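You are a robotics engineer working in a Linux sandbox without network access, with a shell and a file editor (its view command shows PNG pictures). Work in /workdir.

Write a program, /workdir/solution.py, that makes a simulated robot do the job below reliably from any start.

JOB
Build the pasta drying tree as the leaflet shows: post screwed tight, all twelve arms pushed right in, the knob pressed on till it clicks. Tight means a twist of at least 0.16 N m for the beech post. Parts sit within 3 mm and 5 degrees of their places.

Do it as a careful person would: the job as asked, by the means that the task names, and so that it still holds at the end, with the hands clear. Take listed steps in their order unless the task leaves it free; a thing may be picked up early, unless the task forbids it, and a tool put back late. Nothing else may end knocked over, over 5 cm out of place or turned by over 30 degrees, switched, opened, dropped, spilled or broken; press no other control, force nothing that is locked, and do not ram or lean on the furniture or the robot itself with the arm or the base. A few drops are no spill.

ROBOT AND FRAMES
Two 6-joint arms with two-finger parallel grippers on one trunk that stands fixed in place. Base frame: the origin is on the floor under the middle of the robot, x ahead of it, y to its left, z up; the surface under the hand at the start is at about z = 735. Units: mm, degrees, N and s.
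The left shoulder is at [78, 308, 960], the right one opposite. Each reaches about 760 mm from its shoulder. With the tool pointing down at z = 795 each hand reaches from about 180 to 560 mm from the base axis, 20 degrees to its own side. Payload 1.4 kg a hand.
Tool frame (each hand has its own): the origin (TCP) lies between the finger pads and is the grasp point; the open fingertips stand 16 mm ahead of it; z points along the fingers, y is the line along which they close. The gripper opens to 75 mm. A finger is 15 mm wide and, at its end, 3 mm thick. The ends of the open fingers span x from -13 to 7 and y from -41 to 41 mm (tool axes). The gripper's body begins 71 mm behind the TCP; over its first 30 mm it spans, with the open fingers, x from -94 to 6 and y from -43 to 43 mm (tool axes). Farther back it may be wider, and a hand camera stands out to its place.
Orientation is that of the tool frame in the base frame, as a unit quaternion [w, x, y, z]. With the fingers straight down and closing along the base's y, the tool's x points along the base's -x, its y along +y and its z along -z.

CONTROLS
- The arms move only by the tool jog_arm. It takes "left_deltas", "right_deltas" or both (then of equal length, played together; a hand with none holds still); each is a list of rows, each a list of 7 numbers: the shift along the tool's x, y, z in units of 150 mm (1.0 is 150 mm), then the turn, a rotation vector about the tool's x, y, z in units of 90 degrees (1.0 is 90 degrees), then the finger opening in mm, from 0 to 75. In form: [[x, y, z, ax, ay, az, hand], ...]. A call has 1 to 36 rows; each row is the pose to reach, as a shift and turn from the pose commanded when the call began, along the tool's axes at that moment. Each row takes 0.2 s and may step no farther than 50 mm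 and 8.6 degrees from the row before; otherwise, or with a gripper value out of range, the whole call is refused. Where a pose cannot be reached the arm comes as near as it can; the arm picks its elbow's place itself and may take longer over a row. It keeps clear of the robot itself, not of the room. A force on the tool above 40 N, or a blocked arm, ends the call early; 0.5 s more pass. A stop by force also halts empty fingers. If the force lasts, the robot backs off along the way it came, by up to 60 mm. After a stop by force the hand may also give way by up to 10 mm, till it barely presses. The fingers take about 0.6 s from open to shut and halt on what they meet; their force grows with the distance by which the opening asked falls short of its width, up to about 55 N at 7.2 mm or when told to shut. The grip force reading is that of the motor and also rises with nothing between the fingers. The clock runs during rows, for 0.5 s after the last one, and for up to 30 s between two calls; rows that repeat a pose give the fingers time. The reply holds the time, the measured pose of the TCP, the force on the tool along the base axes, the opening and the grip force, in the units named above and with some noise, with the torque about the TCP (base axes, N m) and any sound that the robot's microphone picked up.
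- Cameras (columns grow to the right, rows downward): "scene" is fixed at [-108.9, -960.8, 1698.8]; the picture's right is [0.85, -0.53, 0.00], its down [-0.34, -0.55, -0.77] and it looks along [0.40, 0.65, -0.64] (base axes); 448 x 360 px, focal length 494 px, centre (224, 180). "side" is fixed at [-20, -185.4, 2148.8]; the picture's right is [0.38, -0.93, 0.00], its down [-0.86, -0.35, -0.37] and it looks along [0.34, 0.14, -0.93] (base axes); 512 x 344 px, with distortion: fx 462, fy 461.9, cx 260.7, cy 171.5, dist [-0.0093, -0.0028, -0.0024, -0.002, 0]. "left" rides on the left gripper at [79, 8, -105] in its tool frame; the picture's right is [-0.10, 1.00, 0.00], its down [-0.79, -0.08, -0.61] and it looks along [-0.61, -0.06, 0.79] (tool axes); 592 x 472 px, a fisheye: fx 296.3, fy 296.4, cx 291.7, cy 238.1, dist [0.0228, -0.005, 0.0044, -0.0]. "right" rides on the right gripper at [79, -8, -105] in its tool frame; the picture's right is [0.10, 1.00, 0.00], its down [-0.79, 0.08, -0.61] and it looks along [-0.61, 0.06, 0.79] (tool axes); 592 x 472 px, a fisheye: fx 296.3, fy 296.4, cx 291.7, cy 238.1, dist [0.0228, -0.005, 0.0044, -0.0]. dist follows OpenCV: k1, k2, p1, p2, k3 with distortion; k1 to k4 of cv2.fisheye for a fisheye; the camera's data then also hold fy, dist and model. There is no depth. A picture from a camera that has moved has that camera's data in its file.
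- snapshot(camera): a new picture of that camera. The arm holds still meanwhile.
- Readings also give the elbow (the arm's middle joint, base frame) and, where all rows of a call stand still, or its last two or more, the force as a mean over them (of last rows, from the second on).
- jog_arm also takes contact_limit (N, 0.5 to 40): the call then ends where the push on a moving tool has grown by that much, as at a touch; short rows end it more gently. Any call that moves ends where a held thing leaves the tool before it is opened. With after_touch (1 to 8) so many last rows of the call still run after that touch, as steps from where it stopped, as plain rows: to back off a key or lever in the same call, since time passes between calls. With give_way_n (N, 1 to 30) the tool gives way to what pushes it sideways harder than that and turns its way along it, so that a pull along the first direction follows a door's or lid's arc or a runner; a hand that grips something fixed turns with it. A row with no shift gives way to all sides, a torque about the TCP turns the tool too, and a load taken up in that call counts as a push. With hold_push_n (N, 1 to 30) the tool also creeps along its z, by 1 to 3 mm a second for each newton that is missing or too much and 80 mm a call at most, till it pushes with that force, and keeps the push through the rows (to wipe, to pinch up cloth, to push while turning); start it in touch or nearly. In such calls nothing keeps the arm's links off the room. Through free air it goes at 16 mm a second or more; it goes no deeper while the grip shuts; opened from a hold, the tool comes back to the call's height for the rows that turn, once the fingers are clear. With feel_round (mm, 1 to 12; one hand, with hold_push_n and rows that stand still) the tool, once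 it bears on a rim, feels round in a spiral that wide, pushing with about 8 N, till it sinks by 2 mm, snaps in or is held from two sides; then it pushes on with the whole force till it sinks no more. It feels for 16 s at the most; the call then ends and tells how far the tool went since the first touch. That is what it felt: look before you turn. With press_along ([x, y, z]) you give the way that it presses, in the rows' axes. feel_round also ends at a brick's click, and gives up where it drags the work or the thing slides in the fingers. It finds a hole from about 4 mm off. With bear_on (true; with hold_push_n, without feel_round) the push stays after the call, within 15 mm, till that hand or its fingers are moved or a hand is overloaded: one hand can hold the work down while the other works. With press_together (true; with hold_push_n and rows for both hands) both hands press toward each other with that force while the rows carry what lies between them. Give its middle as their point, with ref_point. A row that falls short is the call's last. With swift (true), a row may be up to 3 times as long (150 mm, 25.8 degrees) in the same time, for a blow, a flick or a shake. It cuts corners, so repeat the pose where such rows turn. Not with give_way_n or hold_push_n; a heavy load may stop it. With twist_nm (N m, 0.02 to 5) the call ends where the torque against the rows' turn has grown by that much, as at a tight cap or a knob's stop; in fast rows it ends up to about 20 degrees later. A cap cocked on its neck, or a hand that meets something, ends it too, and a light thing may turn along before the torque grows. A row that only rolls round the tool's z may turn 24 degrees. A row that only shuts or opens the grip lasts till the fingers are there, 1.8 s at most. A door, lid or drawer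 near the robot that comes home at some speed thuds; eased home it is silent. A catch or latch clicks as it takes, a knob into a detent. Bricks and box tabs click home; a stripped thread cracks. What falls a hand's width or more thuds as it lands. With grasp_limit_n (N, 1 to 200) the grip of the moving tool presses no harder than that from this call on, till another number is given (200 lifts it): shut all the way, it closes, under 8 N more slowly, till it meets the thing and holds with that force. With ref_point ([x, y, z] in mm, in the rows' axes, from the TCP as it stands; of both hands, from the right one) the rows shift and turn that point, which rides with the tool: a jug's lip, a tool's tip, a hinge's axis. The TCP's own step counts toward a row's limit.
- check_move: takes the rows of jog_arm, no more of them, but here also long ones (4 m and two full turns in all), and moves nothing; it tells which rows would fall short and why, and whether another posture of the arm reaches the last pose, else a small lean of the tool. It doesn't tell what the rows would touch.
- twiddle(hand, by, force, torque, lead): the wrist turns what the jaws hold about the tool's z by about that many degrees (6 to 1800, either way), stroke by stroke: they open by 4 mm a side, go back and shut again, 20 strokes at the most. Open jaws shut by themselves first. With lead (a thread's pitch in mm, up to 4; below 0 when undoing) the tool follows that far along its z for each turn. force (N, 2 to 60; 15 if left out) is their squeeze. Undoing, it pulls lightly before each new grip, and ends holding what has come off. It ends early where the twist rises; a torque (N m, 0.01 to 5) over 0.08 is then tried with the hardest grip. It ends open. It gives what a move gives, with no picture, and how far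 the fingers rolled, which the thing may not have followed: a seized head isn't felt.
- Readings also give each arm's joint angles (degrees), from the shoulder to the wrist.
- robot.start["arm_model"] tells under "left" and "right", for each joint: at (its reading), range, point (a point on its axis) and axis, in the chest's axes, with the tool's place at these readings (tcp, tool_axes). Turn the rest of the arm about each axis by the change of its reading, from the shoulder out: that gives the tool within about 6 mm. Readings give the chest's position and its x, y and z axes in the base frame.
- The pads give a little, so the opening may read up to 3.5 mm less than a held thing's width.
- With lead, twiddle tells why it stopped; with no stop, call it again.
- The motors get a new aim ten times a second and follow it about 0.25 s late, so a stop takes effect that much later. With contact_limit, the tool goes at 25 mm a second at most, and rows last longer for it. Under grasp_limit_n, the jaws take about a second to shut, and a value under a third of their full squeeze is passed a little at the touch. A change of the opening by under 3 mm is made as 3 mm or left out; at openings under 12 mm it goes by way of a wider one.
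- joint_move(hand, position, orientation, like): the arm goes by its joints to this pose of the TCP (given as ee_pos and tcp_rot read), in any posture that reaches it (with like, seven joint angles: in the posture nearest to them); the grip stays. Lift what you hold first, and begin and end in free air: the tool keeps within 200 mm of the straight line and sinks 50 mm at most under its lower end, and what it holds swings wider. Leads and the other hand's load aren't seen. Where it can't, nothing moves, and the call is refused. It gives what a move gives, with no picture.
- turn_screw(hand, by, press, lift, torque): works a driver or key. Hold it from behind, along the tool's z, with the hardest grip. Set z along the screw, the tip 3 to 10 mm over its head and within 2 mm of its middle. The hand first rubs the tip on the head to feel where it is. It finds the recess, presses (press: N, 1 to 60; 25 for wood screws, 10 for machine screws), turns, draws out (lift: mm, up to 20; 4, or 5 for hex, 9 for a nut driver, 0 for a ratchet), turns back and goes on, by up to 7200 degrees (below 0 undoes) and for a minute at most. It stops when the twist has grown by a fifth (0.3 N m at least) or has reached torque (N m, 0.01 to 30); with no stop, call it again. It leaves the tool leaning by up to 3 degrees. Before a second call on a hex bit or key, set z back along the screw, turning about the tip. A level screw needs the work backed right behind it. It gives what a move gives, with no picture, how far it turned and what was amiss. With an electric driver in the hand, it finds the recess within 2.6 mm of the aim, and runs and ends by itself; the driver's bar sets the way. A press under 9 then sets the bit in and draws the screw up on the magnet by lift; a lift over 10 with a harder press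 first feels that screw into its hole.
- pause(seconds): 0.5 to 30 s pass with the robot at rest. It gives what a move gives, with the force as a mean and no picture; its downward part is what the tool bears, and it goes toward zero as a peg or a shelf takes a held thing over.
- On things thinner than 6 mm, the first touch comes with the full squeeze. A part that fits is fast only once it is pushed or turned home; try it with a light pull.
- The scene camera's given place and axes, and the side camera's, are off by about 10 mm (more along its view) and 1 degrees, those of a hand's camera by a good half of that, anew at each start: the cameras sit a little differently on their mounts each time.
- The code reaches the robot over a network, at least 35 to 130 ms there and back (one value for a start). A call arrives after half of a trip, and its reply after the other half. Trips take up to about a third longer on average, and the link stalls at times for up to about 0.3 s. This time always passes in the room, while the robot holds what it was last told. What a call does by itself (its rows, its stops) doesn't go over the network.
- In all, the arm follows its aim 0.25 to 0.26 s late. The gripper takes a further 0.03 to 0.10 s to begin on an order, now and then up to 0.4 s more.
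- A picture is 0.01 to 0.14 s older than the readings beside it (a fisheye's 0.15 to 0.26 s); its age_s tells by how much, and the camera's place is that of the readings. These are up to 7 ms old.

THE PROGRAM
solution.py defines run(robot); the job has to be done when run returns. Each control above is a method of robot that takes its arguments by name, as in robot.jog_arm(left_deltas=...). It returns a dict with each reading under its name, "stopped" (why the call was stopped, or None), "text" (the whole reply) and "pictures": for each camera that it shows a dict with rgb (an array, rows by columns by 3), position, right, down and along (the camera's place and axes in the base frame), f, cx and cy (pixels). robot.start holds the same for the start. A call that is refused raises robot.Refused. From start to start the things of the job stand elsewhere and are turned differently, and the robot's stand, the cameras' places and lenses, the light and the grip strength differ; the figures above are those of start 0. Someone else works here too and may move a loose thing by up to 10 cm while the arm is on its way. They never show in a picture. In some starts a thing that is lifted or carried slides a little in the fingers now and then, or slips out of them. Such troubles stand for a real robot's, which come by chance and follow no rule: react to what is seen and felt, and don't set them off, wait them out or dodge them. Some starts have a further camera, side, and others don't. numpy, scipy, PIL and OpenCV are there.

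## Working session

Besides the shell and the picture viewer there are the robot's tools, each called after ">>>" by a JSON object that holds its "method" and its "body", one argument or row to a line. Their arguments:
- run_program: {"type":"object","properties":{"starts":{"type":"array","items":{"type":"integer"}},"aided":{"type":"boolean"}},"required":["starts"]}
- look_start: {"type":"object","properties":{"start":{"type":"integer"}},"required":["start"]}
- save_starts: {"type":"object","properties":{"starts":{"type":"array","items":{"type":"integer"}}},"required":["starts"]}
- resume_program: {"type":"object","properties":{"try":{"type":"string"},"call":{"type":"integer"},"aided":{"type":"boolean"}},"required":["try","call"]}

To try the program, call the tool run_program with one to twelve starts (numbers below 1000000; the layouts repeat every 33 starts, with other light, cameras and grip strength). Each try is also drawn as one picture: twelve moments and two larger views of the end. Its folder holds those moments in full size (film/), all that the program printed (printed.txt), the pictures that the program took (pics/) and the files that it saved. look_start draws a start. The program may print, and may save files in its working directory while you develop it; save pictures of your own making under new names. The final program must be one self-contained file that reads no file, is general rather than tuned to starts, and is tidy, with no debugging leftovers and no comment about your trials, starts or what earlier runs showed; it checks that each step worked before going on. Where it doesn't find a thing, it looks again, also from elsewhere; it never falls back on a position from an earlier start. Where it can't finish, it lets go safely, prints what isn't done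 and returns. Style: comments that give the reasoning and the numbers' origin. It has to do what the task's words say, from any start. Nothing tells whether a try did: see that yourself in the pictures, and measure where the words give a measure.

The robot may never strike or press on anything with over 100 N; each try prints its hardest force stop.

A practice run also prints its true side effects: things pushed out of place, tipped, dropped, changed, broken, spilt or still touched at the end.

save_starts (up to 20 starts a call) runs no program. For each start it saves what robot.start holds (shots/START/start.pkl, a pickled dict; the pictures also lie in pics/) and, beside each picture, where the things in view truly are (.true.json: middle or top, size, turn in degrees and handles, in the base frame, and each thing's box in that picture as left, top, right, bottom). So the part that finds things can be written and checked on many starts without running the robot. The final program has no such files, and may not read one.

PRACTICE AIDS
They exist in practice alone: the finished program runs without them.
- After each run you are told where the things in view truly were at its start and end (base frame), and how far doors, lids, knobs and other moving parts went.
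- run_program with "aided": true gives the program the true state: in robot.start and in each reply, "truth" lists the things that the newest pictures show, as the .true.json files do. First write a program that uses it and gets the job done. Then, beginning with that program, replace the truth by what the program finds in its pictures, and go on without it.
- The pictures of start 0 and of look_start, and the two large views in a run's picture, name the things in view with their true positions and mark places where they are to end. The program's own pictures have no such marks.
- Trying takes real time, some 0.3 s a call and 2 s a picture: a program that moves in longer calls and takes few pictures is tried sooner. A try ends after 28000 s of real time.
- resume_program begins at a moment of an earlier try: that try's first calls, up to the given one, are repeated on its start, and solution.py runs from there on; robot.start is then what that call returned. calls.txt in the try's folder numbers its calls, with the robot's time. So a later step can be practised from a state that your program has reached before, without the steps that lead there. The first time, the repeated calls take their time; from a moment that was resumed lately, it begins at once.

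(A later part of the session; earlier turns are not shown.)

View /workdir/v/a.png

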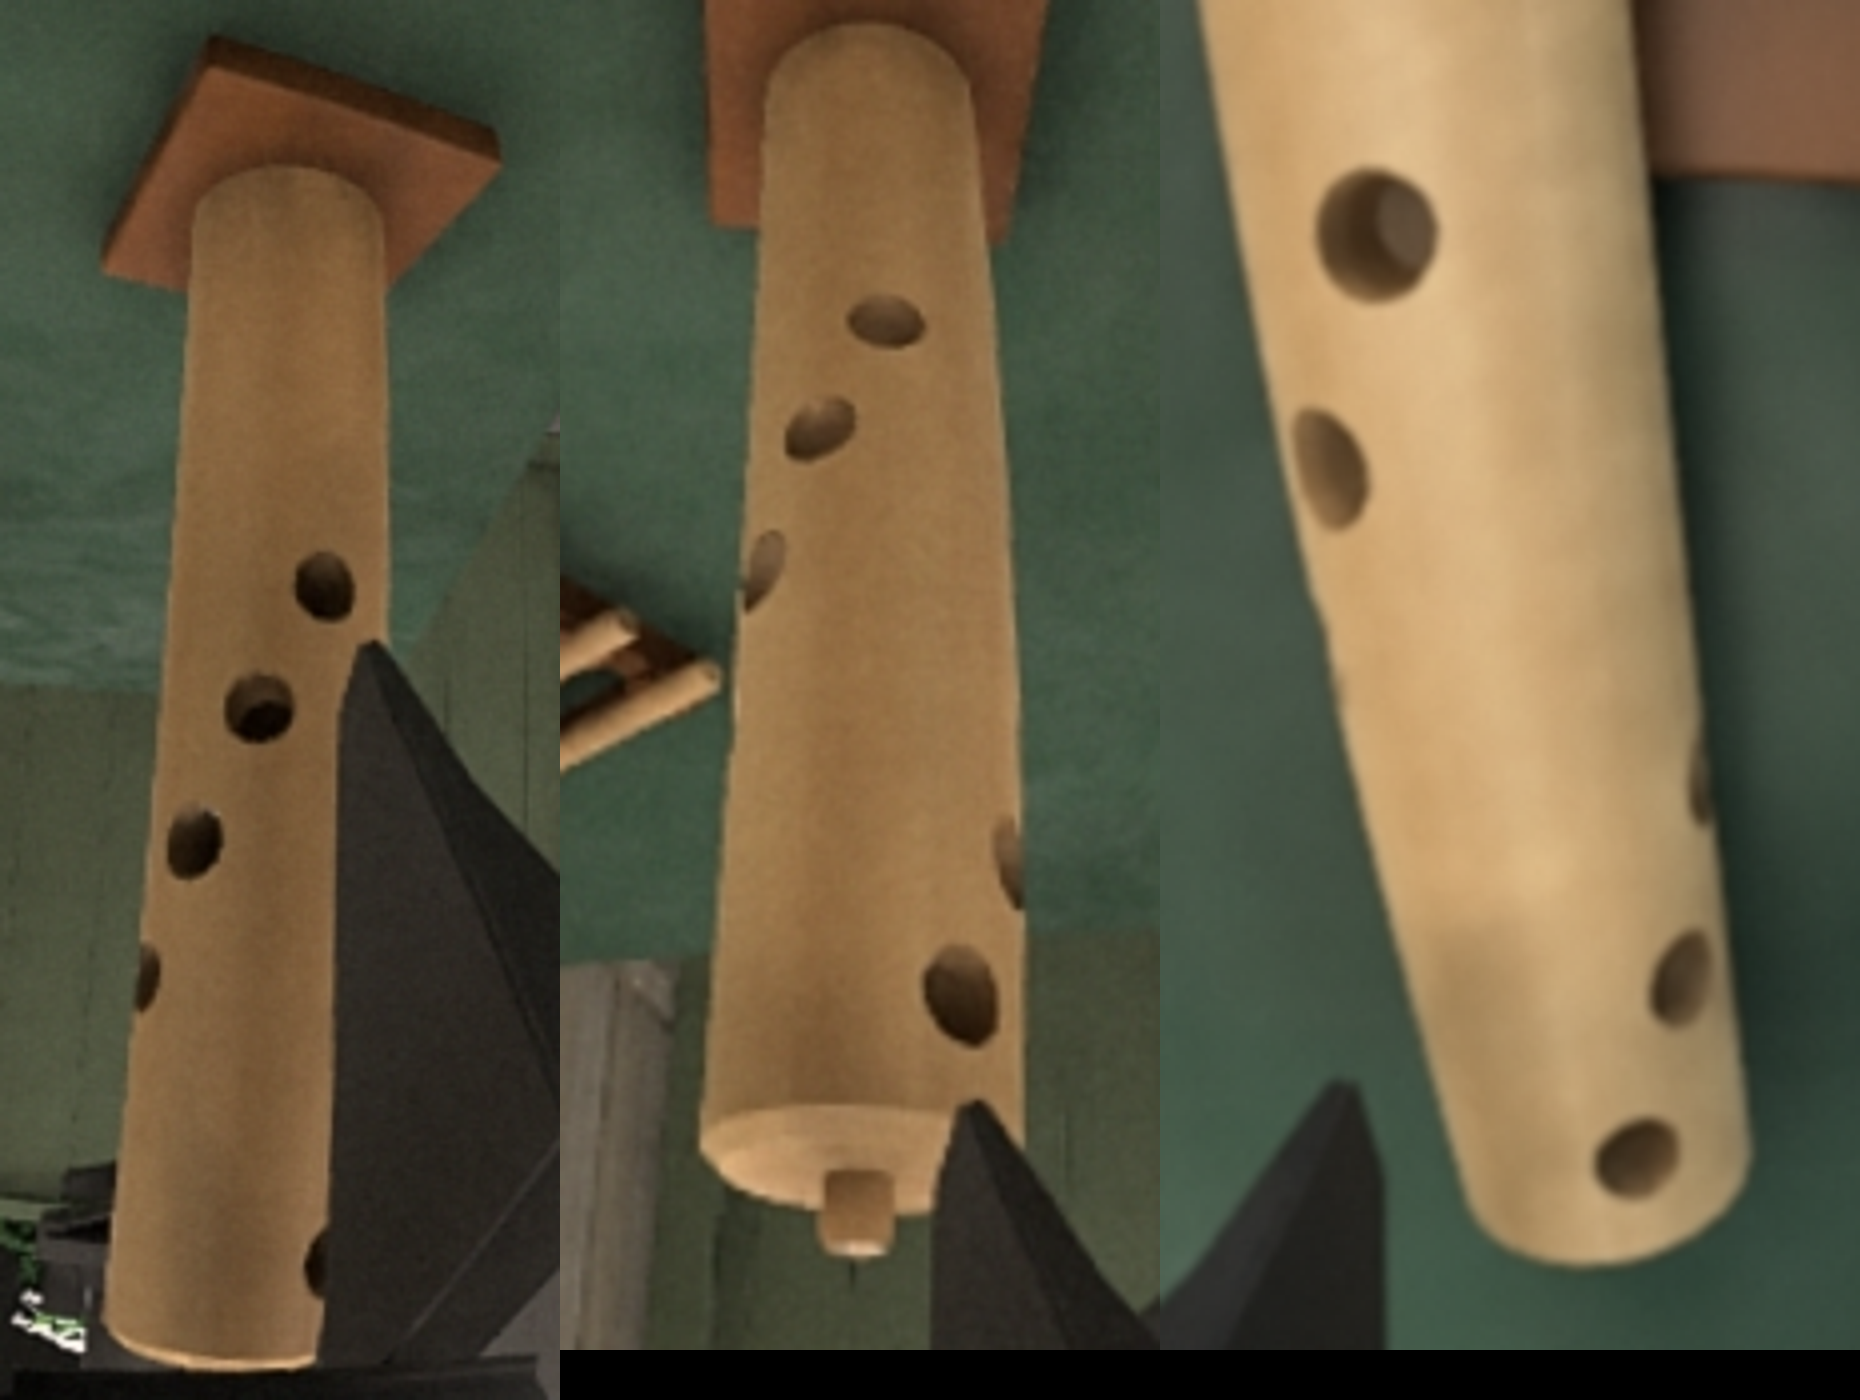

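```bash
cd /workdir; cat > fit0.py <<'E'
from geo import *
from scipy.optimize import least_squares
from scipy.spatial.transform import Rotation as Rot
im,c=load('runs/004_start17/pics/010_right')
f=lambda x,y:[290+(x-560+.5)/5-.5,(y+.5)/5-.5]
holes=[(f(886,321),0,0),(f(820,428),1,0),(f(764,572),2,0),(f(961,995),5,1)]
sil=[f(*p) for p in [(768,90),(756,300),(735,700),(718,950),(703,1120),(972,95),(995,280),(1018,600),(1025,1000)]]
bot=[f(*p) for p in [(790,52),(830,28),(870,22),(920,32),(955,62)]]
top=[f(*p) for p in [(720,1120),(780,1106),(850,1104),(920,1108)]]
sp=f(855,1246)
def res(x):
    c0=np.array([351,216,747.])+x[:3]; R=Rot.from_rotvec(x[3:6]).as_matrix(); h0,pitch,da,L=x[6:10]; r=[]
    for uv,k,s in holes:
        a=np.radians(da*k+180*s); r+=list(c.proj(c0+R@[21.6*np.cos(a),21.6*np.sin(a),h0+pitch*k])-uv)
    for uv in sil:
        v=c.ray(uv); n=np.cross(v,R[:,2]); n/=np.linalg.norm(n); r.append((abs(n@(c0-c.p))-22)*1.5)
    for pts,h in((bot,0),(top,L)):
        for uv in pts:
            a=np.linspace(0,2*np.pi,2000); q=c.proj(c0+np.c_[22*np.cos(a),22*np.sin(a),h+0*a]@R.T); r.append(np.linalg.norm(q-uv,axis=1).min())
    r+=list(c.proj(c0+R[:,2]*250)-sp)
    return np.array(r)
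s=least_squares(res,[0,0,0,0,0,-1.9,110,22,30,238],diff_step=1e-4)
print(s.x.round(3),s.fun.round(2)); print(Rot.from_rotvec(s.x[3:6]).as_euler('zyx',degrees=True))
E
python3 fit0.py
```

```text
[-4.89400e+00  9.62100e+00  1.15130e+01  7.00000e-03  5.90000e-02
 -1.92100e+00  9.95350e+01  2.41520e+01  3.01330e+01  2.24981e+02] [ 0.25 -0.02 -0.22  0.09 -0.46 -0.11  0.12  0.02  0.29  0.71 -0.23 -0.5
 -0.23  0.02  1.    0.97  0.4   0.25  0.25  0.2   0.07  0.43  6.42  0.47
  3.18  2.41 -0.05  0.24]
[-110.12612387    1.38579732    2.54008524]
```

```bash
cd /workdir; cat > lib0.py <<'E'
import numpy as np, time, json
from scipy.spatial.transform import Rotation as Rot
def unit(v): v=np.array(v,float); return v/np.linalg.norm(v)
def rotv(v): return Rot.from_rotvec(v).as_matrix()
def pose(r,h):
    w=r[h+'_tcp_rot']; return np.array(r[h+'_ee_pos']),Rot.from_quat([w[1],w[2],w[3],w[0]]).as_matrix()
def ori(az,pitch,roll=0):
    return Rot.from_euler('ZY',[az,-pitch],degrees=True).as_matrix()@np.diag([-1.,1,-1])@Rot.from_euler('Z',roll,degrees=True).as_matrix()
E
sed -n '/^class Kin/,/^if __name__/p' kin.py | grep -v '^if __name__' >> lib0.py
cat >> lib0.py <<'E'
class Rig:
    def __init__(s,robot):
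        s.r=robot; st=robot.start; s.K={h:Kin(st['arm_model'][h]) for h in ('left','right')}
        s.cmd={h:pose(st,h) for h in s.K}; s.grip={h:75. for h in s.K}; s.last=dict(st); s.log=[]; s.t0=time.time()
    def q(s,h): return np.array(s.last[h+'_joint angles'])[[0,1,3,4,5,6]]
    def note(s,r): s.last.update({k:v for k,v in r.items() if k!='pictures'}); return r
    def go(s,tg,grip={},step=45,hold=0,**kw):
        n=1
        for h,(p,R) in tg.items():
            n=max(n,int(np.ceil(np.linalg.norm(p-s.cmd[h][0])/step)),int(np.ceil(np.degrees(Rot.from_matrix(s.cmd[h][1].T@R).magnitude())/8.4)))
        s.grip.update(grip); a={}
        for h,(p,R) in tg.items():
            p0,R0=s.cmd[h]; d=R0.T@(np.array(p)-p0)/150; w=Rot.from_matrix(R0.T@R).as_rotvec()/(np.pi/2)
            a[h+'_deltas']=[[float(x) for x in np.r_[d*min(1,i/n),w*min(1,i/n),s.grip[h]]] for i in range(1,n+1+hold)]
        r=s.note(s.r.jog_arm(**a,**kw))
        for h in tg: s.cmd[h]=pose(r,h) if r['stopped'] else (np.array(tg[h][0],float),tg[h][1])
        if r['stopped']: print('STOP',r['stopped'])
        return r
    def snap(s,c,tag=''):
        r=s.r.snapshot(camera=c)
        s.log.append(dict(cam=c,tag=tag,read={k:v for k,v in s.last.items() if k.startswith(('left','right','time'))},pos=r['pictures'][c]['position'].tolist(),truth=r.get('truth')))
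        json.dump(s.log,open('log.json','w'))
        return r
E
cat lib0.py > solution.py; cat >> solution.py <<'E'
def run(robot):
    g=Rig(robot); print('t0',g.t0)
    json.dump(robot.start['arm_model'],open('model.json','w'))
    T={t['name']:t for t in robot.start['truth']}
    foot=np.array(T['marble foot']['centre'])
    dw=np.array([t['centre'] for t in robot.start['truth'] if t['name']=='dowel arm'])
    rack={'left':dw[dw[:,1]>foot[1]].mean(0),'right':dw[dw[:,1]<foot[1]].mean(0)}
    rng=np.random.default_rng(5)
    def sample(h,near):
        sg=1 if h=='left' else -1
        while True:
            q=rng.uniform([-25,0,40,0,45,-110],[50,60,130,85,135,110])
            p,R,P,A=g.K[h].fk(q,True); cam=p+R@[79,8*sg,-105]; al=R@[-0.61,0,0.79]
            if min(p[2],cam[2]-20,(p+R@[-94,0,-71])[2]-20)<840 or p[0]>520 or p[0]<260 or cam[0]<220 or min(sg*p[1],sg*cam[1],sg*P[3,1]-20)<100: continue
            v=R.T@(rack[h]-cam); d=np.linalg.norm(v); v/=d
            if v@[-0.25,0,0.97]<np.cos(np.radians(25)) or d>350: continue
            if np.abs(q-near).max()>110: continue
            return q,p,R
    qs={h:g.q(h) for h in g.K}
    for i in range(14):
        tg={}
        for h in g.K:
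            qs[h],p,R=sample(h,qs[h]); tg[h]=(p,R)
        r=g.go(tg,hold=2)
        for h in g.K: g.snap(h,'cal')
        if i in (3,8):
            for d in ([4,4,4],[-8,-8,-8],[4,4,4]):
                g.go({h:(g.cmd[h][0]+d,g.cmd[h][1]) for h in g.K},hold=1)
                for h in g.K: g.snap(h,'small')
        print(i,r['time_s'],round(time.time()-g.t0))
    g.go({'left':(np.array([300,350,950.]),ori(0,0)),'right':(np.array([300,-250,950.]),ori(0,0))})
    az=np.degrees(np.arctan2(foot[1]+300,foot[0]-60)); R=ori(az,30 if foot[0]>450 else 0)
    g.go({'right':(foot+[0,0,70],R)},hold=1); g.snap('right','foot')
    g.go({'right':(foot+[0,0,24],R)},step=15,hold=1); g.snap('right','foot')
    r=g.go({'right':g.cmd['right']},grip={'right':0},hold=1); g.snap('right','foot'); print(r['text'])
    r=g.go({'right':(g.cmd['right'][0]+([-70,0,0] if foot[0]>450 else [90,0,0]),Rot.from_euler('Z',40,degrees=True).as_matrix()@R)},step=10); g.snap('right','foot'); print(r['text'])
    r=g.go({'right':g.cmd['right']},grip={'right':40},hold=1)
    g.go({'right':(g.cmd['right'][0]+[0,0,80],R)}); g.snap('right','foot')
    print('t1',time.time())
E
```

```text
(no output)
```

>>> {"method": "run_program", "body": {
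  "starts": [0,33,66,7,23,26],
  "aided": true
}}

```text
start 0: the program ran to its end; ended at 64 s after 72 calls; force stops 0; side effects: none; picture: runs/005_start0/film.png
truly, at the start (base frame, mm): marble foot middle [317.0, -64.0, 752.0], turned 160.0 degrees; dowel arm middle [607.0, 360.0, 757.0], turned -27.0 degrees; dowel arm middle [590.0, 326.0, 757.0], turned -27.0 degrees; dowel arm middle [573.0, 292.0, 757.0], turned -27.0 degrees; dowel arm middle [556.0, 258.0, 757.0], turned -27.0 degrees; dowel arm middle [539.0, 224.0, 757.0], turned -27.0 degrees; dowel arm middle [522.0, 190.0, 757.0], turned -27.0 degrees; dowel arm middle [458.0, -308.0, 757.0], turned -3.0 degrees; dowel arm middle [456.0, -346.0, 757.0], turned -3.0 degrees; dowel arm middle [455.0, -384.0, 757.0], turned -3.0 degrees; dowel arm middle [453.0, -422.0, 757.0], turned -3.0 degrees; dowel arm middle [451.0, -460.0, 757.0], turned -3.0 degrees; dowel arm middle [449.0, -498.0, 757.0], turned -3.0 degrees; beech post middle [346.0, 97.0, 766.0], turned -48.0 degrees; red top knob middle [336.0, -198.0, 751.0], turned -110.0 degrees; arm holder middle [454.0, -403.0, 746.0], turned -93.0 degrees
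truly, at the end (base frame, mm): marble foot middle [387.0, -73.0, 752.0], turned 158.0 degrees; dowel arm middle [607.0, 360.0, 757.0], turned -27.0 degrees; dowel arm middle [590.0, 326.0, 757.0], turned -27.0 degrees; dowel arm middle [573.0, 292.0, 757.0], turned -27.0 degrees; dowel arm middle [556.0, 258.0, 757.0], turned -27.0 degrees; dowel arm middle [539.0, 224.0, 757.0], turned -27.0 degrees; dowel arm middle [522.0, 190.0, 757.0], turned -27.0 degrees; dowel arm middle [458.0, -308.0, 757.0], turned -3.0 degrees; dowel arm middle [456.0, -346.0, 757.0], turned -3.0 degrees; dowel arm middle [455.0, -384.0, 757.0], turned -3.0 degrees; dowel arm middle [453.0, -422.0, 757.0], turned -3.0 degrees; dowel arm middle [451.0, -460.0, 757.0], turned -3.0 degrees; dowel arm middle [449.0, -498.0, 757.0], turned -3.0 degrees; beech post middle [346.0, 97.0, 766.0], turned -48.0 degrees; red top knob middle [336.0, -198.0, 751.0], turned -110.0 degrees; post holder middle [283.0, 117.0, 746.0], turned -94.0 degrees
t0 1798472968.6545334
0 2.2 10
1 4.9 21
2 7.2 30
3 10.8 62
4 16.6 70
5 19.1 82
6 22.4 94
7 24.9 104
8 28.6 138
9 36.5 152
10 40.6 165
11 45.1 180
12 47.6 193
13 50.0 203
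time_s: 57.9
left_ee_pos: [301.5, 347.5, 949.8]
left_tcp_rot: [0.002, -0.001, 1.0, -0.002]
left_force: [-0.7, -0.2, 0.3]
left_mean force: [-0.34, -0.23, 0.14]
left_wrist_torque: [0.0, 0.0, 0.02]
left_gripper_width: 75.0
left_grasp_force: 0.1
left_joint angles: [-9.6, 4.1, 0.0, 107.2, 68.5, 89.7, -9.5]
left_elbow: [98.1, 306.0, 1223.1]
right_ee_pos: [315.4, -62.7, 776.8]
right_tcp_rot: [-0.001, -0.362, 0.932, 0.001]
right_force: [0.9, 2.2, 2.8]
right_mean force: [-0.1, 0.66, 1.7]
right_wrist_torque: [-0.2, -0.1, 0.01]
right_gripper_width: 7.4
right_grasp_force: 55.2
right_joint angles: [42.7, 39.5, 0.0, 99.8, 40.8, 89.8, 0.3]
right_elbow: [197.9, -172.0, 1163.9]
right joints allow a turn about the tool's z of: [120.0, -120.0]
chest position: [-0.0, -0.1, 960.0]
chest axes: [[1.0, 0.0, 0.0], [0.0, 1.0, 0.0], [0.0, 0.0, 1.0]]
time_s: 60.5
left_ee_pos: [301.5, 347.5, 949.8]
left_tcp_rot: [0.002, -0.001, 1.0, -0.002]
left_force: [-0.7, 0.1, -0.6]
left_wrist_torque: [-0.02, 0.0, 0.05]
left_gripper_width: 75.0
left_grasp_force: 0.0
left_joint angles: [-9.6, 4.1, 0.0, 107.2, 68.5, 89.7, -9.5]
left_elbow: [98.1, 306.0, 1223.1]
right_ee_pos: [390.1, -71.9, 777.5]
right_tcp_rot: [-0.035, -0.645, 0.764, 0.003]
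right_force: [-11.1, -4.7, 1.3]
right_wrist_torque: [-0.04, -0.56, -0.08]
right_gripper_width: 7.6
right_grasp_force: 55.5
right_joint angles: [38.7, 50.6, 0.0, 79.6, 53.8, 89.7, -41.6]
right_elbow: [235.0, -160.0, 1127.0]
right joints allow a turn about the tool's z of: [170.0, -70.0]
chest position: [-0.1, -0.1, 960.0]
chest axes: [[1.0, 0.0, 0.0002], [0.0, 1.0, 0.0], [-0.0002, 0.0, 1.0]]
t1 1798473217.1975644

start 33: the program ran to its end; ended at 61 s after 72 calls; force stops 0; side effects: none; picture: runs/005_start33/film.png
truly, at the start (base frame, mm): marble foot middle [317.0, -64.0, 752.0], turned 160.0 degrees; dowel arm middle [607.0, 360.0, 757.0], turned -27.0 degrees; dowel arm middle [590.0, 326.0, 757.0], turned -27.0 degrees; dowel arm middle [573.0, 292.0, 757.0], turned -27.0 degrees; dowel arm middle [556.0, 258.0, 757.0], turned -27.0 degrees; dowel arm middle [539.0, 224.0, 757.0], turned -27.0 degrees; dowel arm middle [522.0, 190.0, 757.0], turned -27.0 degrees; dowel arm middle [458.0, -308.0, 757.0], turned -3.0 degrees; dowel arm middle [456.0, -346.0, 757.0], turned -3.0 degrees; dowel arm middle [455.0, -384.0, 757.0], turned -3.0 degrees; dowel arm middle [453.0, -422.0, 757.0], turned -3.0 degrees; dowel arm middle [451.0, -460.0, 757.0], turned -3.0 degrees; dowel arm middle [449.0, -498.0, 757.0], turned -3.0 degrees; beech post middle [346.0, 97.0, 766.0], turned -48.0 degrees; red top knob middle [336.0, -198.0, 751.0], turned -110.0 degrees; arm holder middle [454.0, -403.0, 746.0], turned -93.0 degrees
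truly, at the end (base frame, mm): marble foot middle [380.0, -70.0, 752.0], turned 153.0 degrees; dowel arm middle [607.0, 360.0, 757.0], turned -27.0 degrees; dowel arm middle [590.0, 326.0, 757.0], turned -27.0 degrees; dowel arm middle [573.0, 292.0, 757.0], turned -27.0 degrees; dowel arm middle [556.0, 258.0, 757.0], turned -27.0 degrees; dowel arm middle [539.0, 224.0, 757.0], turned -27.0 degrees; dowel arm middle [522.0, 190.0, 757.0], turned -27.0 degrees; dowel arm middle [458.0, -308.0, 757.0], turned -3.0 degrees; dowel arm middle [456.0, -346.0, 757.0], turned -3.0 degrees; dowel arm middle [455.0, -384.0, 757.0], turned -3.0 degrees; dowel arm middle [453.0, -422.0, 757.0], turned -3.0 degrees; dowel arm middle [451.0, -460.0, 757.0], turned -3.0 degrees; dowel arm middle [449.0, -498.0, 757.0], turned -3.0 degrees; beech post middle [346.0, 97.0, 766.0], turned -48.0 degrees; red top knob middle [336.0, -198.0, 751.0], turned -110.0 degrees; post holder middle [283.0, 117.0, 746.0], turned -94.0 degrees
t0 1798472930.4766893
0 2.2 10
1 4.7 20
2 6.9 29
3 10.4 59
4 15.7 66
5 18.1 79
6 21.2 90
7 23.6 101
8 27.2 134
9 34.6 149
10 38.6 162
11 42.9 176
12 45.3 186
13 47.5 194
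time_s: 55.0
left_ee_pos: [301.1, 349.0, 949.0]
left_tcp_rot: [0.0, -0.002, 1.0, -0.002]
left_force: [1.3, 0.3, 1.3]
left_mean force: [1.08, -0.39, 0.55]
left_wrist_torque: [-0.03, 0.0, 0.01]
left_gripper_width: 75.1
left_grasp_force: 0.1
left_joint angles: [-9.9, 4.2, 0.0, 107.3, 68.5, 89.8, -9.7]
left_elbow: [98.9, 307.0, 1223.1]
right_ee_pos: [315.6, -63.7, 776.8]
right_tcp_rot: [-0.001, -0.362, 0.932, 0.002]
right_force: [-2.7, -1.5, 0.0]
right_mean force: [-1.59, 0.09, 0.25]
right_wrist_torque: [-0.16, -0.18, 0.05]
right_gripper_width: 7.4
right_grasp_force: 54.7
right_joint angles: [42.6, 39.3, 0.0, 100.2, 40.5, 89.8, 0.1]
right_elbow: [198.0, -172.9, 1164.0]
right joints allow a turn about the tool's z of: [120.0, -120.0]
chest position: [-0.0, 0.1, 960.0]
chest axes: [[1.0, 0.0, 0.0], [0.0, 1.0, 0.0], [0.0, 0.0, 1.0]]
time_s: 57.5
left_ee_pos: [301.0, 349.0, 949.0]
left_tcp_rot: [0.0, -0.002, 1.0, -0.002]
left_force: [1.3, -0.5, 0.6]
left_wrist_torque: [0.0, -0.03, -0.01]
left_gripper_width: 75.1
left_grasp_force: 0.1
left_joint angles: [-9.9, 4.2, 0.0, 107.3, 68.5, 89.8, -9.7]
left_elbow: [98.9, 307.0, 1223.1]
right_ee_pos: [383.4, -69.9, 777.5]
right_tcp_rot: [-0.04, -0.643, 0.764, 0.019]
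right_force: [-11.1, -1.6, 1.9]
right_wrist_torque: [-0.18, -0.51, -0.11]
right_gripper_width: 7.8
right_grasp_force: 55.2
right_joint angles: [38.8, 50.3, 0.0, 80.2, 54.1, 88.0, -41.5]
right_elbow: [233.9, -160.0, 1128.8]
right joints allow a turn about the tool's z of: [170.0, -70.0]
chest position: [-0.2, 0.1, 960.0]
chest axes: [[1.0, 0.0, 0.0002], [0.0, 1.0, 0.0], [-0.0002, 0.0, 1.0]]
t1 1798473174.1739638

start 66: the program ran to its end; ended at 60 s after 72 calls; force stops 0; side effects: none; picture: runs/005_start66/film.png
truly, at the start (base frame, mm): marble foot middle [317.0, -64.0, 752.0], turned 160.0 degrees; dowel arm middle [607.0, 360.0, 757.0], turned -27.0 degrees; dowel arm middle [590.0, 326.0, 757.0], turned -27.0 degrees; dowel arm middle [573.0, 292.0, 757.0], turned -27.0 degrees; dowel arm middle [556.0, 258.0, 757.0], turned -27.0 degrees; dowel arm middle [539.0, 224.0, 757.0], turned -27.0 degrees; dowel arm middle [522.0, 190.0, 757.0], turned -27.0 degrees; dowel arm middle [458.0, -308.0, 757.0], turned -3.0 degrees; dowel arm middle [456.0, -346.0, 757.0], turned -3.0 degrees; dowel arm middle [455.0, -384.0, 757.0], turned -3.0 degrees; dowel arm middle [453.0, -422.0, 757.0], turned -3.0 degrees; dowel arm middle [451.0, -460.0, 757.0], turned -3.0 degrees; dowel arm middle [449.0, -498.0, 757.0], turned -3.0 degrees; beech post middle [346.0, 97.0, 766.0], turned -48.0 degrees; red top knob middle [336.0, -198.0, 751.0], turned -110.0 degrees; arm holder middle [454.0, -403.0, 746.0], turned -93.0 degrees
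truly, at the end (base frame, mm): marble foot middle [383.0, -70.0, 752.0], turned 154.0 degrees; dowel arm middle [607.0, 360.0, 757.0], turned -27.0 degrees; dowel arm middle [590.0, 326.0, 757.0], turned -27.0 degrees; dowel arm middle [573.0, 292.0, 757.0], turned -27.0 degrees; dowel arm middle [556.0, 258.0, 757.0], turned -27.0 degrees; dowel arm middle [539.0, 224.0, 757.0], turned -27.0 degrees; dowel arm middle [522.0, 190.0, 757.0], turned -27.0 degrees; dowel arm middle [458.0, -308.0, 757.0], turned -3.0 degrees; dowel arm middle [456.0, -346.0, 757.0], turned -3.0 degrees; dowel arm middle [455.0, -384.0, 757.0], turned -3.0 degrees; dowel arm middle [453.0, -422.0, 757.0], turned -3.0 degrees; dowel arm middle [451.0, -460.0, 757.0], turned -3.0 degrees; dowel arm middle [449.0, -498.0, 757.0], turned -3.0 degrees; beech post middle [346.0, 97.0, 766.0], turned -48.0 degrees; red top knob middle [336.0, -198.0, 751.0], turned -110.0 degrees; post holder middle [283.0, 117.0, 746.0], turned -94.0 degrees
t0 1798472933.4836345
0 2.2 11
1 4.7 21
2 6.9 30
3 10.4 61
4 15.6 70
5 17.9 81
6 21.1 92
7 23.5 101
8 27.1 135
9 34.5 150
10 38.5 162
11 42.8 177
12 45.2 188
13 47.3 198
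time_s: 54.8
left_ee_pos: [297.9, 349.4, 949.6]
left_tcp_rot: [0.001, -0.001, 1.0, -0.004]
left_force: [1.1, -0.1, 0.2]
left_mean force: [1.89, -0.06, 0.38]
left_wrist_torque: [-0.01, 0.0, 0.04]
left_gripper_width: 75.1
left_grasp_force: 0.1
left_joint angles: [-10.2, 3.4, 0.0, 108.0, 68.5, 89.6, -10.0]
left_elbow: [95.1, 306.1, 1224.0]
right_ee_pos: [316.4, -63.1, 776.8]
right_tcp_rot: [-0.001, -0.362, 0.932, 0.004]
right_force: [-3.2, 0.4, 1.2]
right_mean force: [-2.05, -0.06, 1.17]
right_wrist_torque: [-0.21, -0.21, 0.03]
right_gripper_width: 7.2
right_grasp_force: 54.6
right_joint angles: [42.5, 39.4, 0.0, 99.9, 40.5, 89.5, 0.1]
right_elbow: [198.0, -173.0, 1163.9]
right joints allow a turn about the tool's z of: [120.0, -120.0]
chest position: [-0.1, 0.0, 960.2]
chest axes: [[1.0, 0.0, 0.0], [0.0, 1.0, 0.0], [0.0, 0.0, 1.0]]
time_s: 57.4
left_ee_pos: [297.9, 349.4, 949.6]
left_tcp_rot: [0.001, -0.001, 1.0, -0.004]
left_force: [2.0, -0.5, -0.1]
left_wrist_torque: [-0.03, 0.0, -0.01]
left_gripper_width: 75.1
left_grasp_force: 0.1
left_joint angles: [-10.2, 3.4, 0.0, 108.0, 68.5, 89.6, -10.0]
left_elbow: [95.1, 306.1, 1224.0]
right_ee_pos: [386.5, -68.8, 777.6]
right_tcp_rot: [-0.037, -0.644, 0.764, 0.017]
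right_force: [-10.7, -2.5, 0.1]
right_wrist_torque: [-0.11, -0.47, -0.05]
right_gripper_width: 7.8
right_grasp_force: 54.9
right_joint angles: [38.7, 50.6, 0.0, 79.4, 54.3, 88.1, -41.7]
right_elbow: [235.0, -160.1, 1127.9]
right joints allow a turn about the tool's z of: [170.0, -70.0]
chest position: [-0.2, 0.0, 960.2]
chest axes: [[1.0, 0.0, 0.0002], [0.0, 1.0, 0.0], [-0.0002, 0.0, 1.0]]
t1 1798473180.407075

start 7: the program ran to its end; ended at 62 s after 72 calls; force stops 0; side effects: none; picture: runs/005_start7/film.png
truly, at the start (base frame, mm): marble foot middle [479.0, 44.0, 752.0], turned 122.0 degrees; dowel arm middle [432.0, 432.0, 757.0], turned 4.0 degrees; dowel arm middle [435.0, 394.0, 757.0], turned 4.0 degrees; dowel arm middle [438.0, 356.0, 757.0], turned 4.0 degrees; dowel arm middle [441.0, 318.0, 757.0], turned 4.0 degrees; dowel arm middle [444.0, 281.0, 757.0], turned 4.0 degrees; dowel arm middle [446.0, 243.0, 757.0], turned 4.0 degrees; dowel arm middle [317.0, -244.0, 757.0], turned 7.0 degrees; dowel arm middle [321.0, -281.0, 757.0], turned 7.0 degrees; dowel arm middle [326.0, -319.0, 757.0], turned 7.0 degrees; dowel arm middle [330.0, -357.0, 757.0], turned 7.0 degrees; dowel arm middle [334.0, -395.0, 757.0], turned 7.0 degrees; dowel arm middle [339.0, -432.0, 757.0], turned 7.0 degrees; beech post middle [304.0, 78.0, 757.0], turned -71.0 degrees; red top knob middle [320.0, -165.0, 751.0], turned 153.0 degrees; arm holder middle [328.0, -338.0, 746.0], turned -83.0 degrees
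truly, at the end (base frame, mm): marble foot middle [431.0, 44.0, 752.0], turned 116.0 degrees; dowel arm middle [432.0, 432.0, 757.0], turned 4.0 degrees; dowel arm middle [435.0, 394.0, 757.0], turned 4.0 degrees; dowel arm middle [438.0, 356.0, 757.0], turned 4.0 degrees; dowel arm middle [441.0, 318.0, 757.0], turned 4.0 degrees; dowel arm middle [444.0, 281.0, 757.0], turned 4.0 degrees; dowel arm middle [446.0, 243.0, 757.0], turned 4.0 degrees; dowel arm middle [317.0, -244.0, 757.0], turned 7.0 degrees; dowel arm middle [321.0, -281.0, 757.0], turned 7.0 degrees; dowel arm middle [326.0, -319.0, 757.0], turned 7.0 degrees; dowel arm middle [330.0, -357.0, 757.0], turned 7.0 degrees; dowel arm middle [334.0, -395.0, 757.0], turned 7.0 degrees; dowel arm middle [339.0, -432.0, 757.0], turned 7.0 degrees; beech post middle [293.0, 107.0, 757.0], turned 110.0 degrees; red top knob middle [320.0, -165.0, 751.0], turned 153.0 degrees; post holder middle [219.0, 145.0, 746.0], turned -74.0 degrees
t0 1798472930.608966
0 2.4 10
1 5.9 26
2 9.2 37
3 12.8 69
4 20.4 83
5 23.0 92
6 24.7 99
7 26.8 109
8 30.5 141
9 36.5 151
10 40.0 162
11 42.7 174
12 46.8 193
13 49.3 203
time_s: 57.0
left_ee_pos: [301.2, 351.4, 949.2]
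left_tcp_rot: [-0.001, 0.003, 1.0, 0.003]
left_force: [1.3, -0.5, 0.5]
left_mean force: [1.87, 0.09, 0.42]
left_wrist_torque: [0.01, 0.03, 0.0]
left_gripper_width: 74.9
left_grasp_force: 0.2
left_joint angles: [-10.0, 4.3, 0.0, 107.1, 68.6, 90.3, -10.3]
left_elbow: [99.0, 307.0, 1223.1]
right_ee_pos: [477.5, 43.4, 778.2]
right_tcp_rot: [0.244, -0.323, 0.91, 0.09]
right_force: [1.6, 0.8, 2.9]
right_mean force: [0.0, 0.26, 1.99]
right_wrist_torque: [-0.08, -0.02, -0.02]
right_gripper_width: 7.0
right_grasp_force: 52.4
right_joint angles: [39.3, 53.1, 0.0, 76.5, 20.2, 89.7, 0.4]
right_elbow: [239.1, -154.1, 1117.9]
right joints allow a turn about the tool's z of: [120.0, -120.0]
chest position: [-0.1, 0.0, 960.0]
chest axes: [[1.0, 0.0, 0.0001], [0.0, 1.0, 0.0], [-0.0001, 0.0, 1.0]]
time_s: 59.0
left_ee_pos: [301.2, 351.4, 949.2]
left_tcp_rot: [-0.001, 0.003, 1.0, 0.003]
left_force: [1.6, -0.7, -0.1]
left_wrist_torque: [0.01, 0.0, -0.03]
left_gripper_width: 74.9
left_grasp_force: 0.1
left_joint angles: [-10.0, 4.3, 0.0, 107.1, 68.6, 90.3, -10.3]
left_elbow: [99.0, 307.0, 1223.1]
right_ee_pos: [428.6, 43.5, 778.8]
right_tcp_rot: [0.231, -0.608, 0.747, 0.139]
right_force: [10.0, 1.3, 0.2]
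right_wrist_torque: [-0.02, 0.32, -0.1]
right_gripper_width: 7.4
right_grasp_force: 51.5
right_joint angles: [40.9, 45.9, 0.0, 90.1, 16.1, 75.3, -33.7]
right_elbow: [219.1, -163.1, 1144.1]
right joints allow a turn about the tool's z of: [160.0, -80.0]
chest position: [0.1, 0.0, 960.0]
chest axes: [[1.0, 0.0, -0.0001], [0.0, 1.0, 0.0], [0.0001, 0.0, 1.0]]
t1 1798473180.915056

start 23: the program ran to its end; ended at 65 s after 72 calls; force stops 0; side effects: none; picture: runs/005_start23/film.png
truly, at the start (base frame, mm): marble foot middle [475.0, -70.0, 752.0], turned 134.0 degrees; dowel arm middle [437.0, 276.0, 757.0], turned -2.0 degrees; dowel arm middle [436.0, 238.0, 757.0], turned -2.0 degrees; dowel arm middle [435.0, 201.0, 757.0], turned -2.0 degrees; dowel arm middle [434.0, 163.0, 757.0], turned -2.0 degrees; dowel arm middle [433.0, 125.0, 757.0], turned -2.0 degrees; dowel arm middle [432.0, 87.0, 757.0], turned -2.0 degrees; dowel arm middle [394.0, -233.0, 757.0], turned 0.0 degrees; dowel arm middle [394.0, -271.0, 757.0], turned 0.0 degrees; dowel arm middle [394.0, -309.0, 757.0], turned 0.0 degrees; dowel arm middle [394.0, -347.0, 757.0], turned 0.0 degrees; dowel arm middle [395.0, -385.0, 757.0], turned 0.0 degrees; dowel arm middle [395.0, -423.0, 757.0], turned 0.0 degrees; beech post middle [345.0, 41.0, 757.0], turned 19.0 degrees; red top knob middle [316.0, -140.0, 751.0], turned 31.0 degrees; arm holder middle [394.0, -328.0, 746.0], turned -90.0 degrees
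truly, at the end (base frame, mm): marble foot middle [475.0, -70.0, 752.0], turned 134.0 degrees; dowel arm middle [437.0, 276.0, 757.0], turned -2.0 degrees; dowel arm middle [436.0, 238.0, 757.0], turned -2.0 degrees; dowel arm middle [435.0, 201.0, 757.0], turned -2.0 degrees; dowel arm middle [434.0, 163.0, 757.0], turned -2.0 degrees; dowel arm middle [433.0, 125.0, 757.0], turned -2.0 degrees; dowel arm middle [432.0, 87.0, 757.0], turned -2.0 degrees; dowel arm middle [394.0, -233.0, 757.0], turned 0.0 degrees; dowel arm middle [394.0, -271.0, 757.0], turned 0.0 degrees; dowel arm middle [394.0, -309.0, 757.0], turned 0.0 degrees; dowel arm middle [394.0, -347.0, 757.0], turned 0.0 degrees; dowel arm middle [395.0, -385.0, 757.0], turned 0.0 degrees; dowel arm middle [395.0, -423.0, 757.0], turned 0.0 degrees; beech post middle [345.0, 41.0, 757.0], turned 19.0 degrees; red top knob middle [316.0, -140.0, 751.0], turned 31.0 degrees; leaflet middle [736.0, -220.0, 868.0], turned -89.0 degrees
t0 1798472971.9681602
0 3.0 12
1 5.5 22
2 7.7 31
3 12.2 66
4 19.6 79
5 23.4 93
6 26.3 105
7 29.3 117
8 32.0 145
9 39.1 157
10 42.6 171
11 44.0 178
12 46.3 186
13 51.4 203
time_s: 59.5
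left_ee_pos: [389.8, 383.1, 957.0]
left_tcp_rot: [0.132, 0.241, 0.951, 0.142]
left_force: [-1.5, -0.7, -1.0]
left_mean force: [-1.89, 0.01, -0.4]
left_wrist_torque: [-0.06, 0.01, 0.0]
left_gripper_width: 74.9
left_grasp_force: 0.2
left_joint angles: [-4.9, 4.4, 0.0, 107.3, 48.4, 100.3, -35.2]
left_elbow: [99.9, 303.0, 1222.9]
right_ee_pos: [633.4, -208.5, 985.5]
right_tcp_rot: [0.425, 0.264, 0.855, 0.137]
right_force: [-1.6, -0.7, -1.7]
right_mean force: [-0.13, -0.32, -0.22]
right_wrist_torque: [-0.01, -0.01, -0.01]
right_gripper_width: 0.0
right_grasp_force: 45.4
right_joint angles: [8.0, 31.3, 0.0, 78.6, 17.3, 95.8, 39.4]
right_elbow: [215.0, -278.0, 1185.9]
right joints allow a turn about the tool's z of: [70.0, -160.0]
chest position: [0.1, -0.1, 960.0]
chest axes: [[1.0, 0.0, 0.0], [0.0, 1.0, 0.0], [0.0, 0.0, 1.0]]
time_s: 61.8
left_ee_pos: [389.9, 383.1, 957.1]
left_tcp_rot: [0.132, 0.241, 0.951, 0.143]
left_force: [-1.0, 0.2, -0.1]
left_wrist_torque: [-0.07, 0.03, -0.02]
left_gripper_width: 74.9
left_grasp_force: 0.1
left_joint angles: [-4.9, 4.4, 0.0, 107.3, 48.4, 100.3, -35.2]
left_elbow: [99.9, 303.0, 1222.9]
right_ee_pos: [593.9, -152.2, 981.4]
right_tcp_rot: [0.482, -0.073, 0.861, 0.148]
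right_force: [4.3, 0.8, 0.5]
right_wrist_torque: [-0.02, 0.08, -0.05]
right_gripper_width: 0.0
right_grasp_force: 45.0
right_joint angles: [12.4, 23.4, 0.0, 95.3, 1.1, 81.8, 7.5]
right_elbow: [182.0, -273.2, 1201.9]
right joints allow a turn about the tool's z of: [110.0, -120.0]
chest position: [0.1, -0.1, 960.0]
chest axes: [[1.0, 0.0, 0.0], [0.0, 1.0, 0.0], [0.0, 0.0, 1.0]]
t1 1798473215.5845912

start 26: the program ran to its end; ended at 67 s after 72 calls; force stops 0; side effects: none; picture: runs/005_start26/film.png
truly, at the start (base frame, mm): marble foot middle [472.0, -29.0, 752.0], turned 86.0 degrees; dowel arm middle [280.0, 403.0, 757.0], turned 2.0 degrees; dowel arm middle [282.0, 365.0, 757.0], turned 2.0 degrees; dowel arm middle [283.0, 327.0, 757.0], turned 2.0 degrees; dowel arm middle [285.0, 289.0, 757.0], turned 2.0 degrees; dowel arm middle [287.0, 251.0, 757.0], turned 2.0 degrees; dowel arm middle [288.0, 213.0, 757.0], turned 2.0 degrees; dowel arm middle [506.0, -211.0, 757.0], turned -37.0 degrees; dowel arm middle [484.0, -241.0, 757.0], turned -37.0 degrees; dowel arm middle [461.0, -272.0, 757.0], turned -37.0 degrees; dowel arm middle [438.0, -302.0, 757.0], turned -37.0 degrees; dowel arm middle [415.0, -332.0, 757.0], turned -37.0 degrees; dowel arm middle [393.0, -363.0, 757.0], turned -37.0 degrees; beech post middle [419.0, 165.0, 764.0], turned -7.0 degrees; red top knob middle [246.0, -66.0, 751.0], turned -159.0 degrees; post holder middle [311.0, 143.0, 746.0], turned -69.0 degrees
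truly, at the end (base frame, mm): marble foot middle [419.0, -31.0, 752.0], turned 75.0 degrees; dowel arm middle [280.0, 403.0, 757.0], turned 2.0 degrees; dowel arm middle [282.0, 365.0, 757.0], turned 2.0 degrees; dowel arm middle [283.0, 327.0, 757.0], turned 2.0 degrees; dowel arm middle [285.0, 289.0, 757.0], turned 2.0 degrees; dowel arm middle [287.0, 251.0, 757.0], turned 2.0 degrees; dowel arm middle [288.0, 213.0, 757.0], turned 2.0 degrees; dowel arm middle [506.0, -211.0, 757.0], turned -37.0 degrees; dowel arm middle [484.0, -241.0, 757.0], turned -37.0 degrees; dowel arm middle [461.0, -272.0, 757.0], turned -37.0 degrees; dowel arm middle [438.0, -302.0, 757.0], turned -37.0 degrees; dowel arm middle [415.0, -332.0, 757.0], turned -37.0 degrees; dowel arm middle [393.0, -363.0, 757.0], turned -37.0 degrees; beech post middle [419.0, 165.0, 764.0], turned -7.0 degrees; red top knob middle [246.0, -66.0, 751.0], turned -159.0 degrees; arm holder middle [284.0, 308.0, 746.0], turned -88.0 degrees
t0 1798472930.1820192
0 2.0 11
1 5.6 25
2 9.4 38
3 13.8 73
4 19.9 83
5 22.7 93
6 24.7 101
7 28.5 114
8 32.5 148
9 38.6 160
10 41.9 172
11 46.1 187
12 49.1 198
13 52.6 212
time_s: 61.6
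left_ee_pos: [299.3, 349.0, 950.4]
left_tcp_rot: [-0.001, 0.003, 1.0, -0.003]
left_force: [-0.8, -0.6, -0.3]
left_mean force: [-0.42, -0.05, -0.6]
left_wrist_torque: [-0.05, -0.02, -0.01]
left_gripper_width: 74.9
left_grasp_force: 0.0
left_joint angles: [-9.9, 3.9, 0.0, 107.4, 68.9, 89.7, -10.3]
left_elbow: [97.0, 307.0, 1223.1]
right_ee_pos: [472.3, -29.1, 776.8]
right_tcp_rot: [0.248, -0.278, 0.925, 0.071]
right_force: [0.4, 0.7, 4.8]
right_mean force: [-0.41, -0.02, 3.8]
right_wrist_torque: [-0.24, -0.06, -0.02]
right_gripper_width: 7.0
right_grasp_force: 49.8
right_joint angles: [33.5, 44.1, 0.0, 94.1, 11.9, 90.4, -0.1]
right_elbow: [229.9, -187.9, 1150.1]
right joints allow a turn about the tool's z of: [120.0, -120.0]
chest position: [-0.2, 0.0, 960.1]
chest axes: [[1.0, 0.0, 0.0001], [0.0, 1.0, 0.0], [-0.0001, 0.0, 1.0]]
time_s: 63.9
left_ee_pos: [299.3, 349.0, 950.4]
left_tcp_rot: [0.0, 0.003, 1.0, -0.003]
left_force: [0.2, 0.6, -1.1]
left_wrist_torque: [-0.04, 0.02, -0.02]
left_gripper_width: 74.9
left_grasp_force: 0.0
left_joint angles: [-9.9, 3.9, 0.0, 107.3, 68.9, 89.7, -10.3]
left_elbow: [97.0, 307.0, 1223.1]
right_ee_pos: [416.8, -30.3, 777.5]
right_tcp_rot: [0.231, -0.569, 0.778, 0.134]
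right_force: [8.7, 1.5, 0.1]
right_wrist_torque: [0.1, 0.31, -0.12]
right_gripper_width: 7.0
right_grasp_force: 50.0
right_joint angles: [34.3, 36.7, 0.0, 107.5, 8.9, 74.2, -34.1]
right_elbow: [206.9, -199.7, 1172.0]
right joints allow a turn about the tool's z of: [160.0, -80.0]
chest position: [0.0, 0.0, 960.1]
chest axes: [[1.0, 0.0, -0.0001], [0.0, 1.0, 0.0], [0.0001, 0.0, 1.0]]
t1 1798473197.1461253
```

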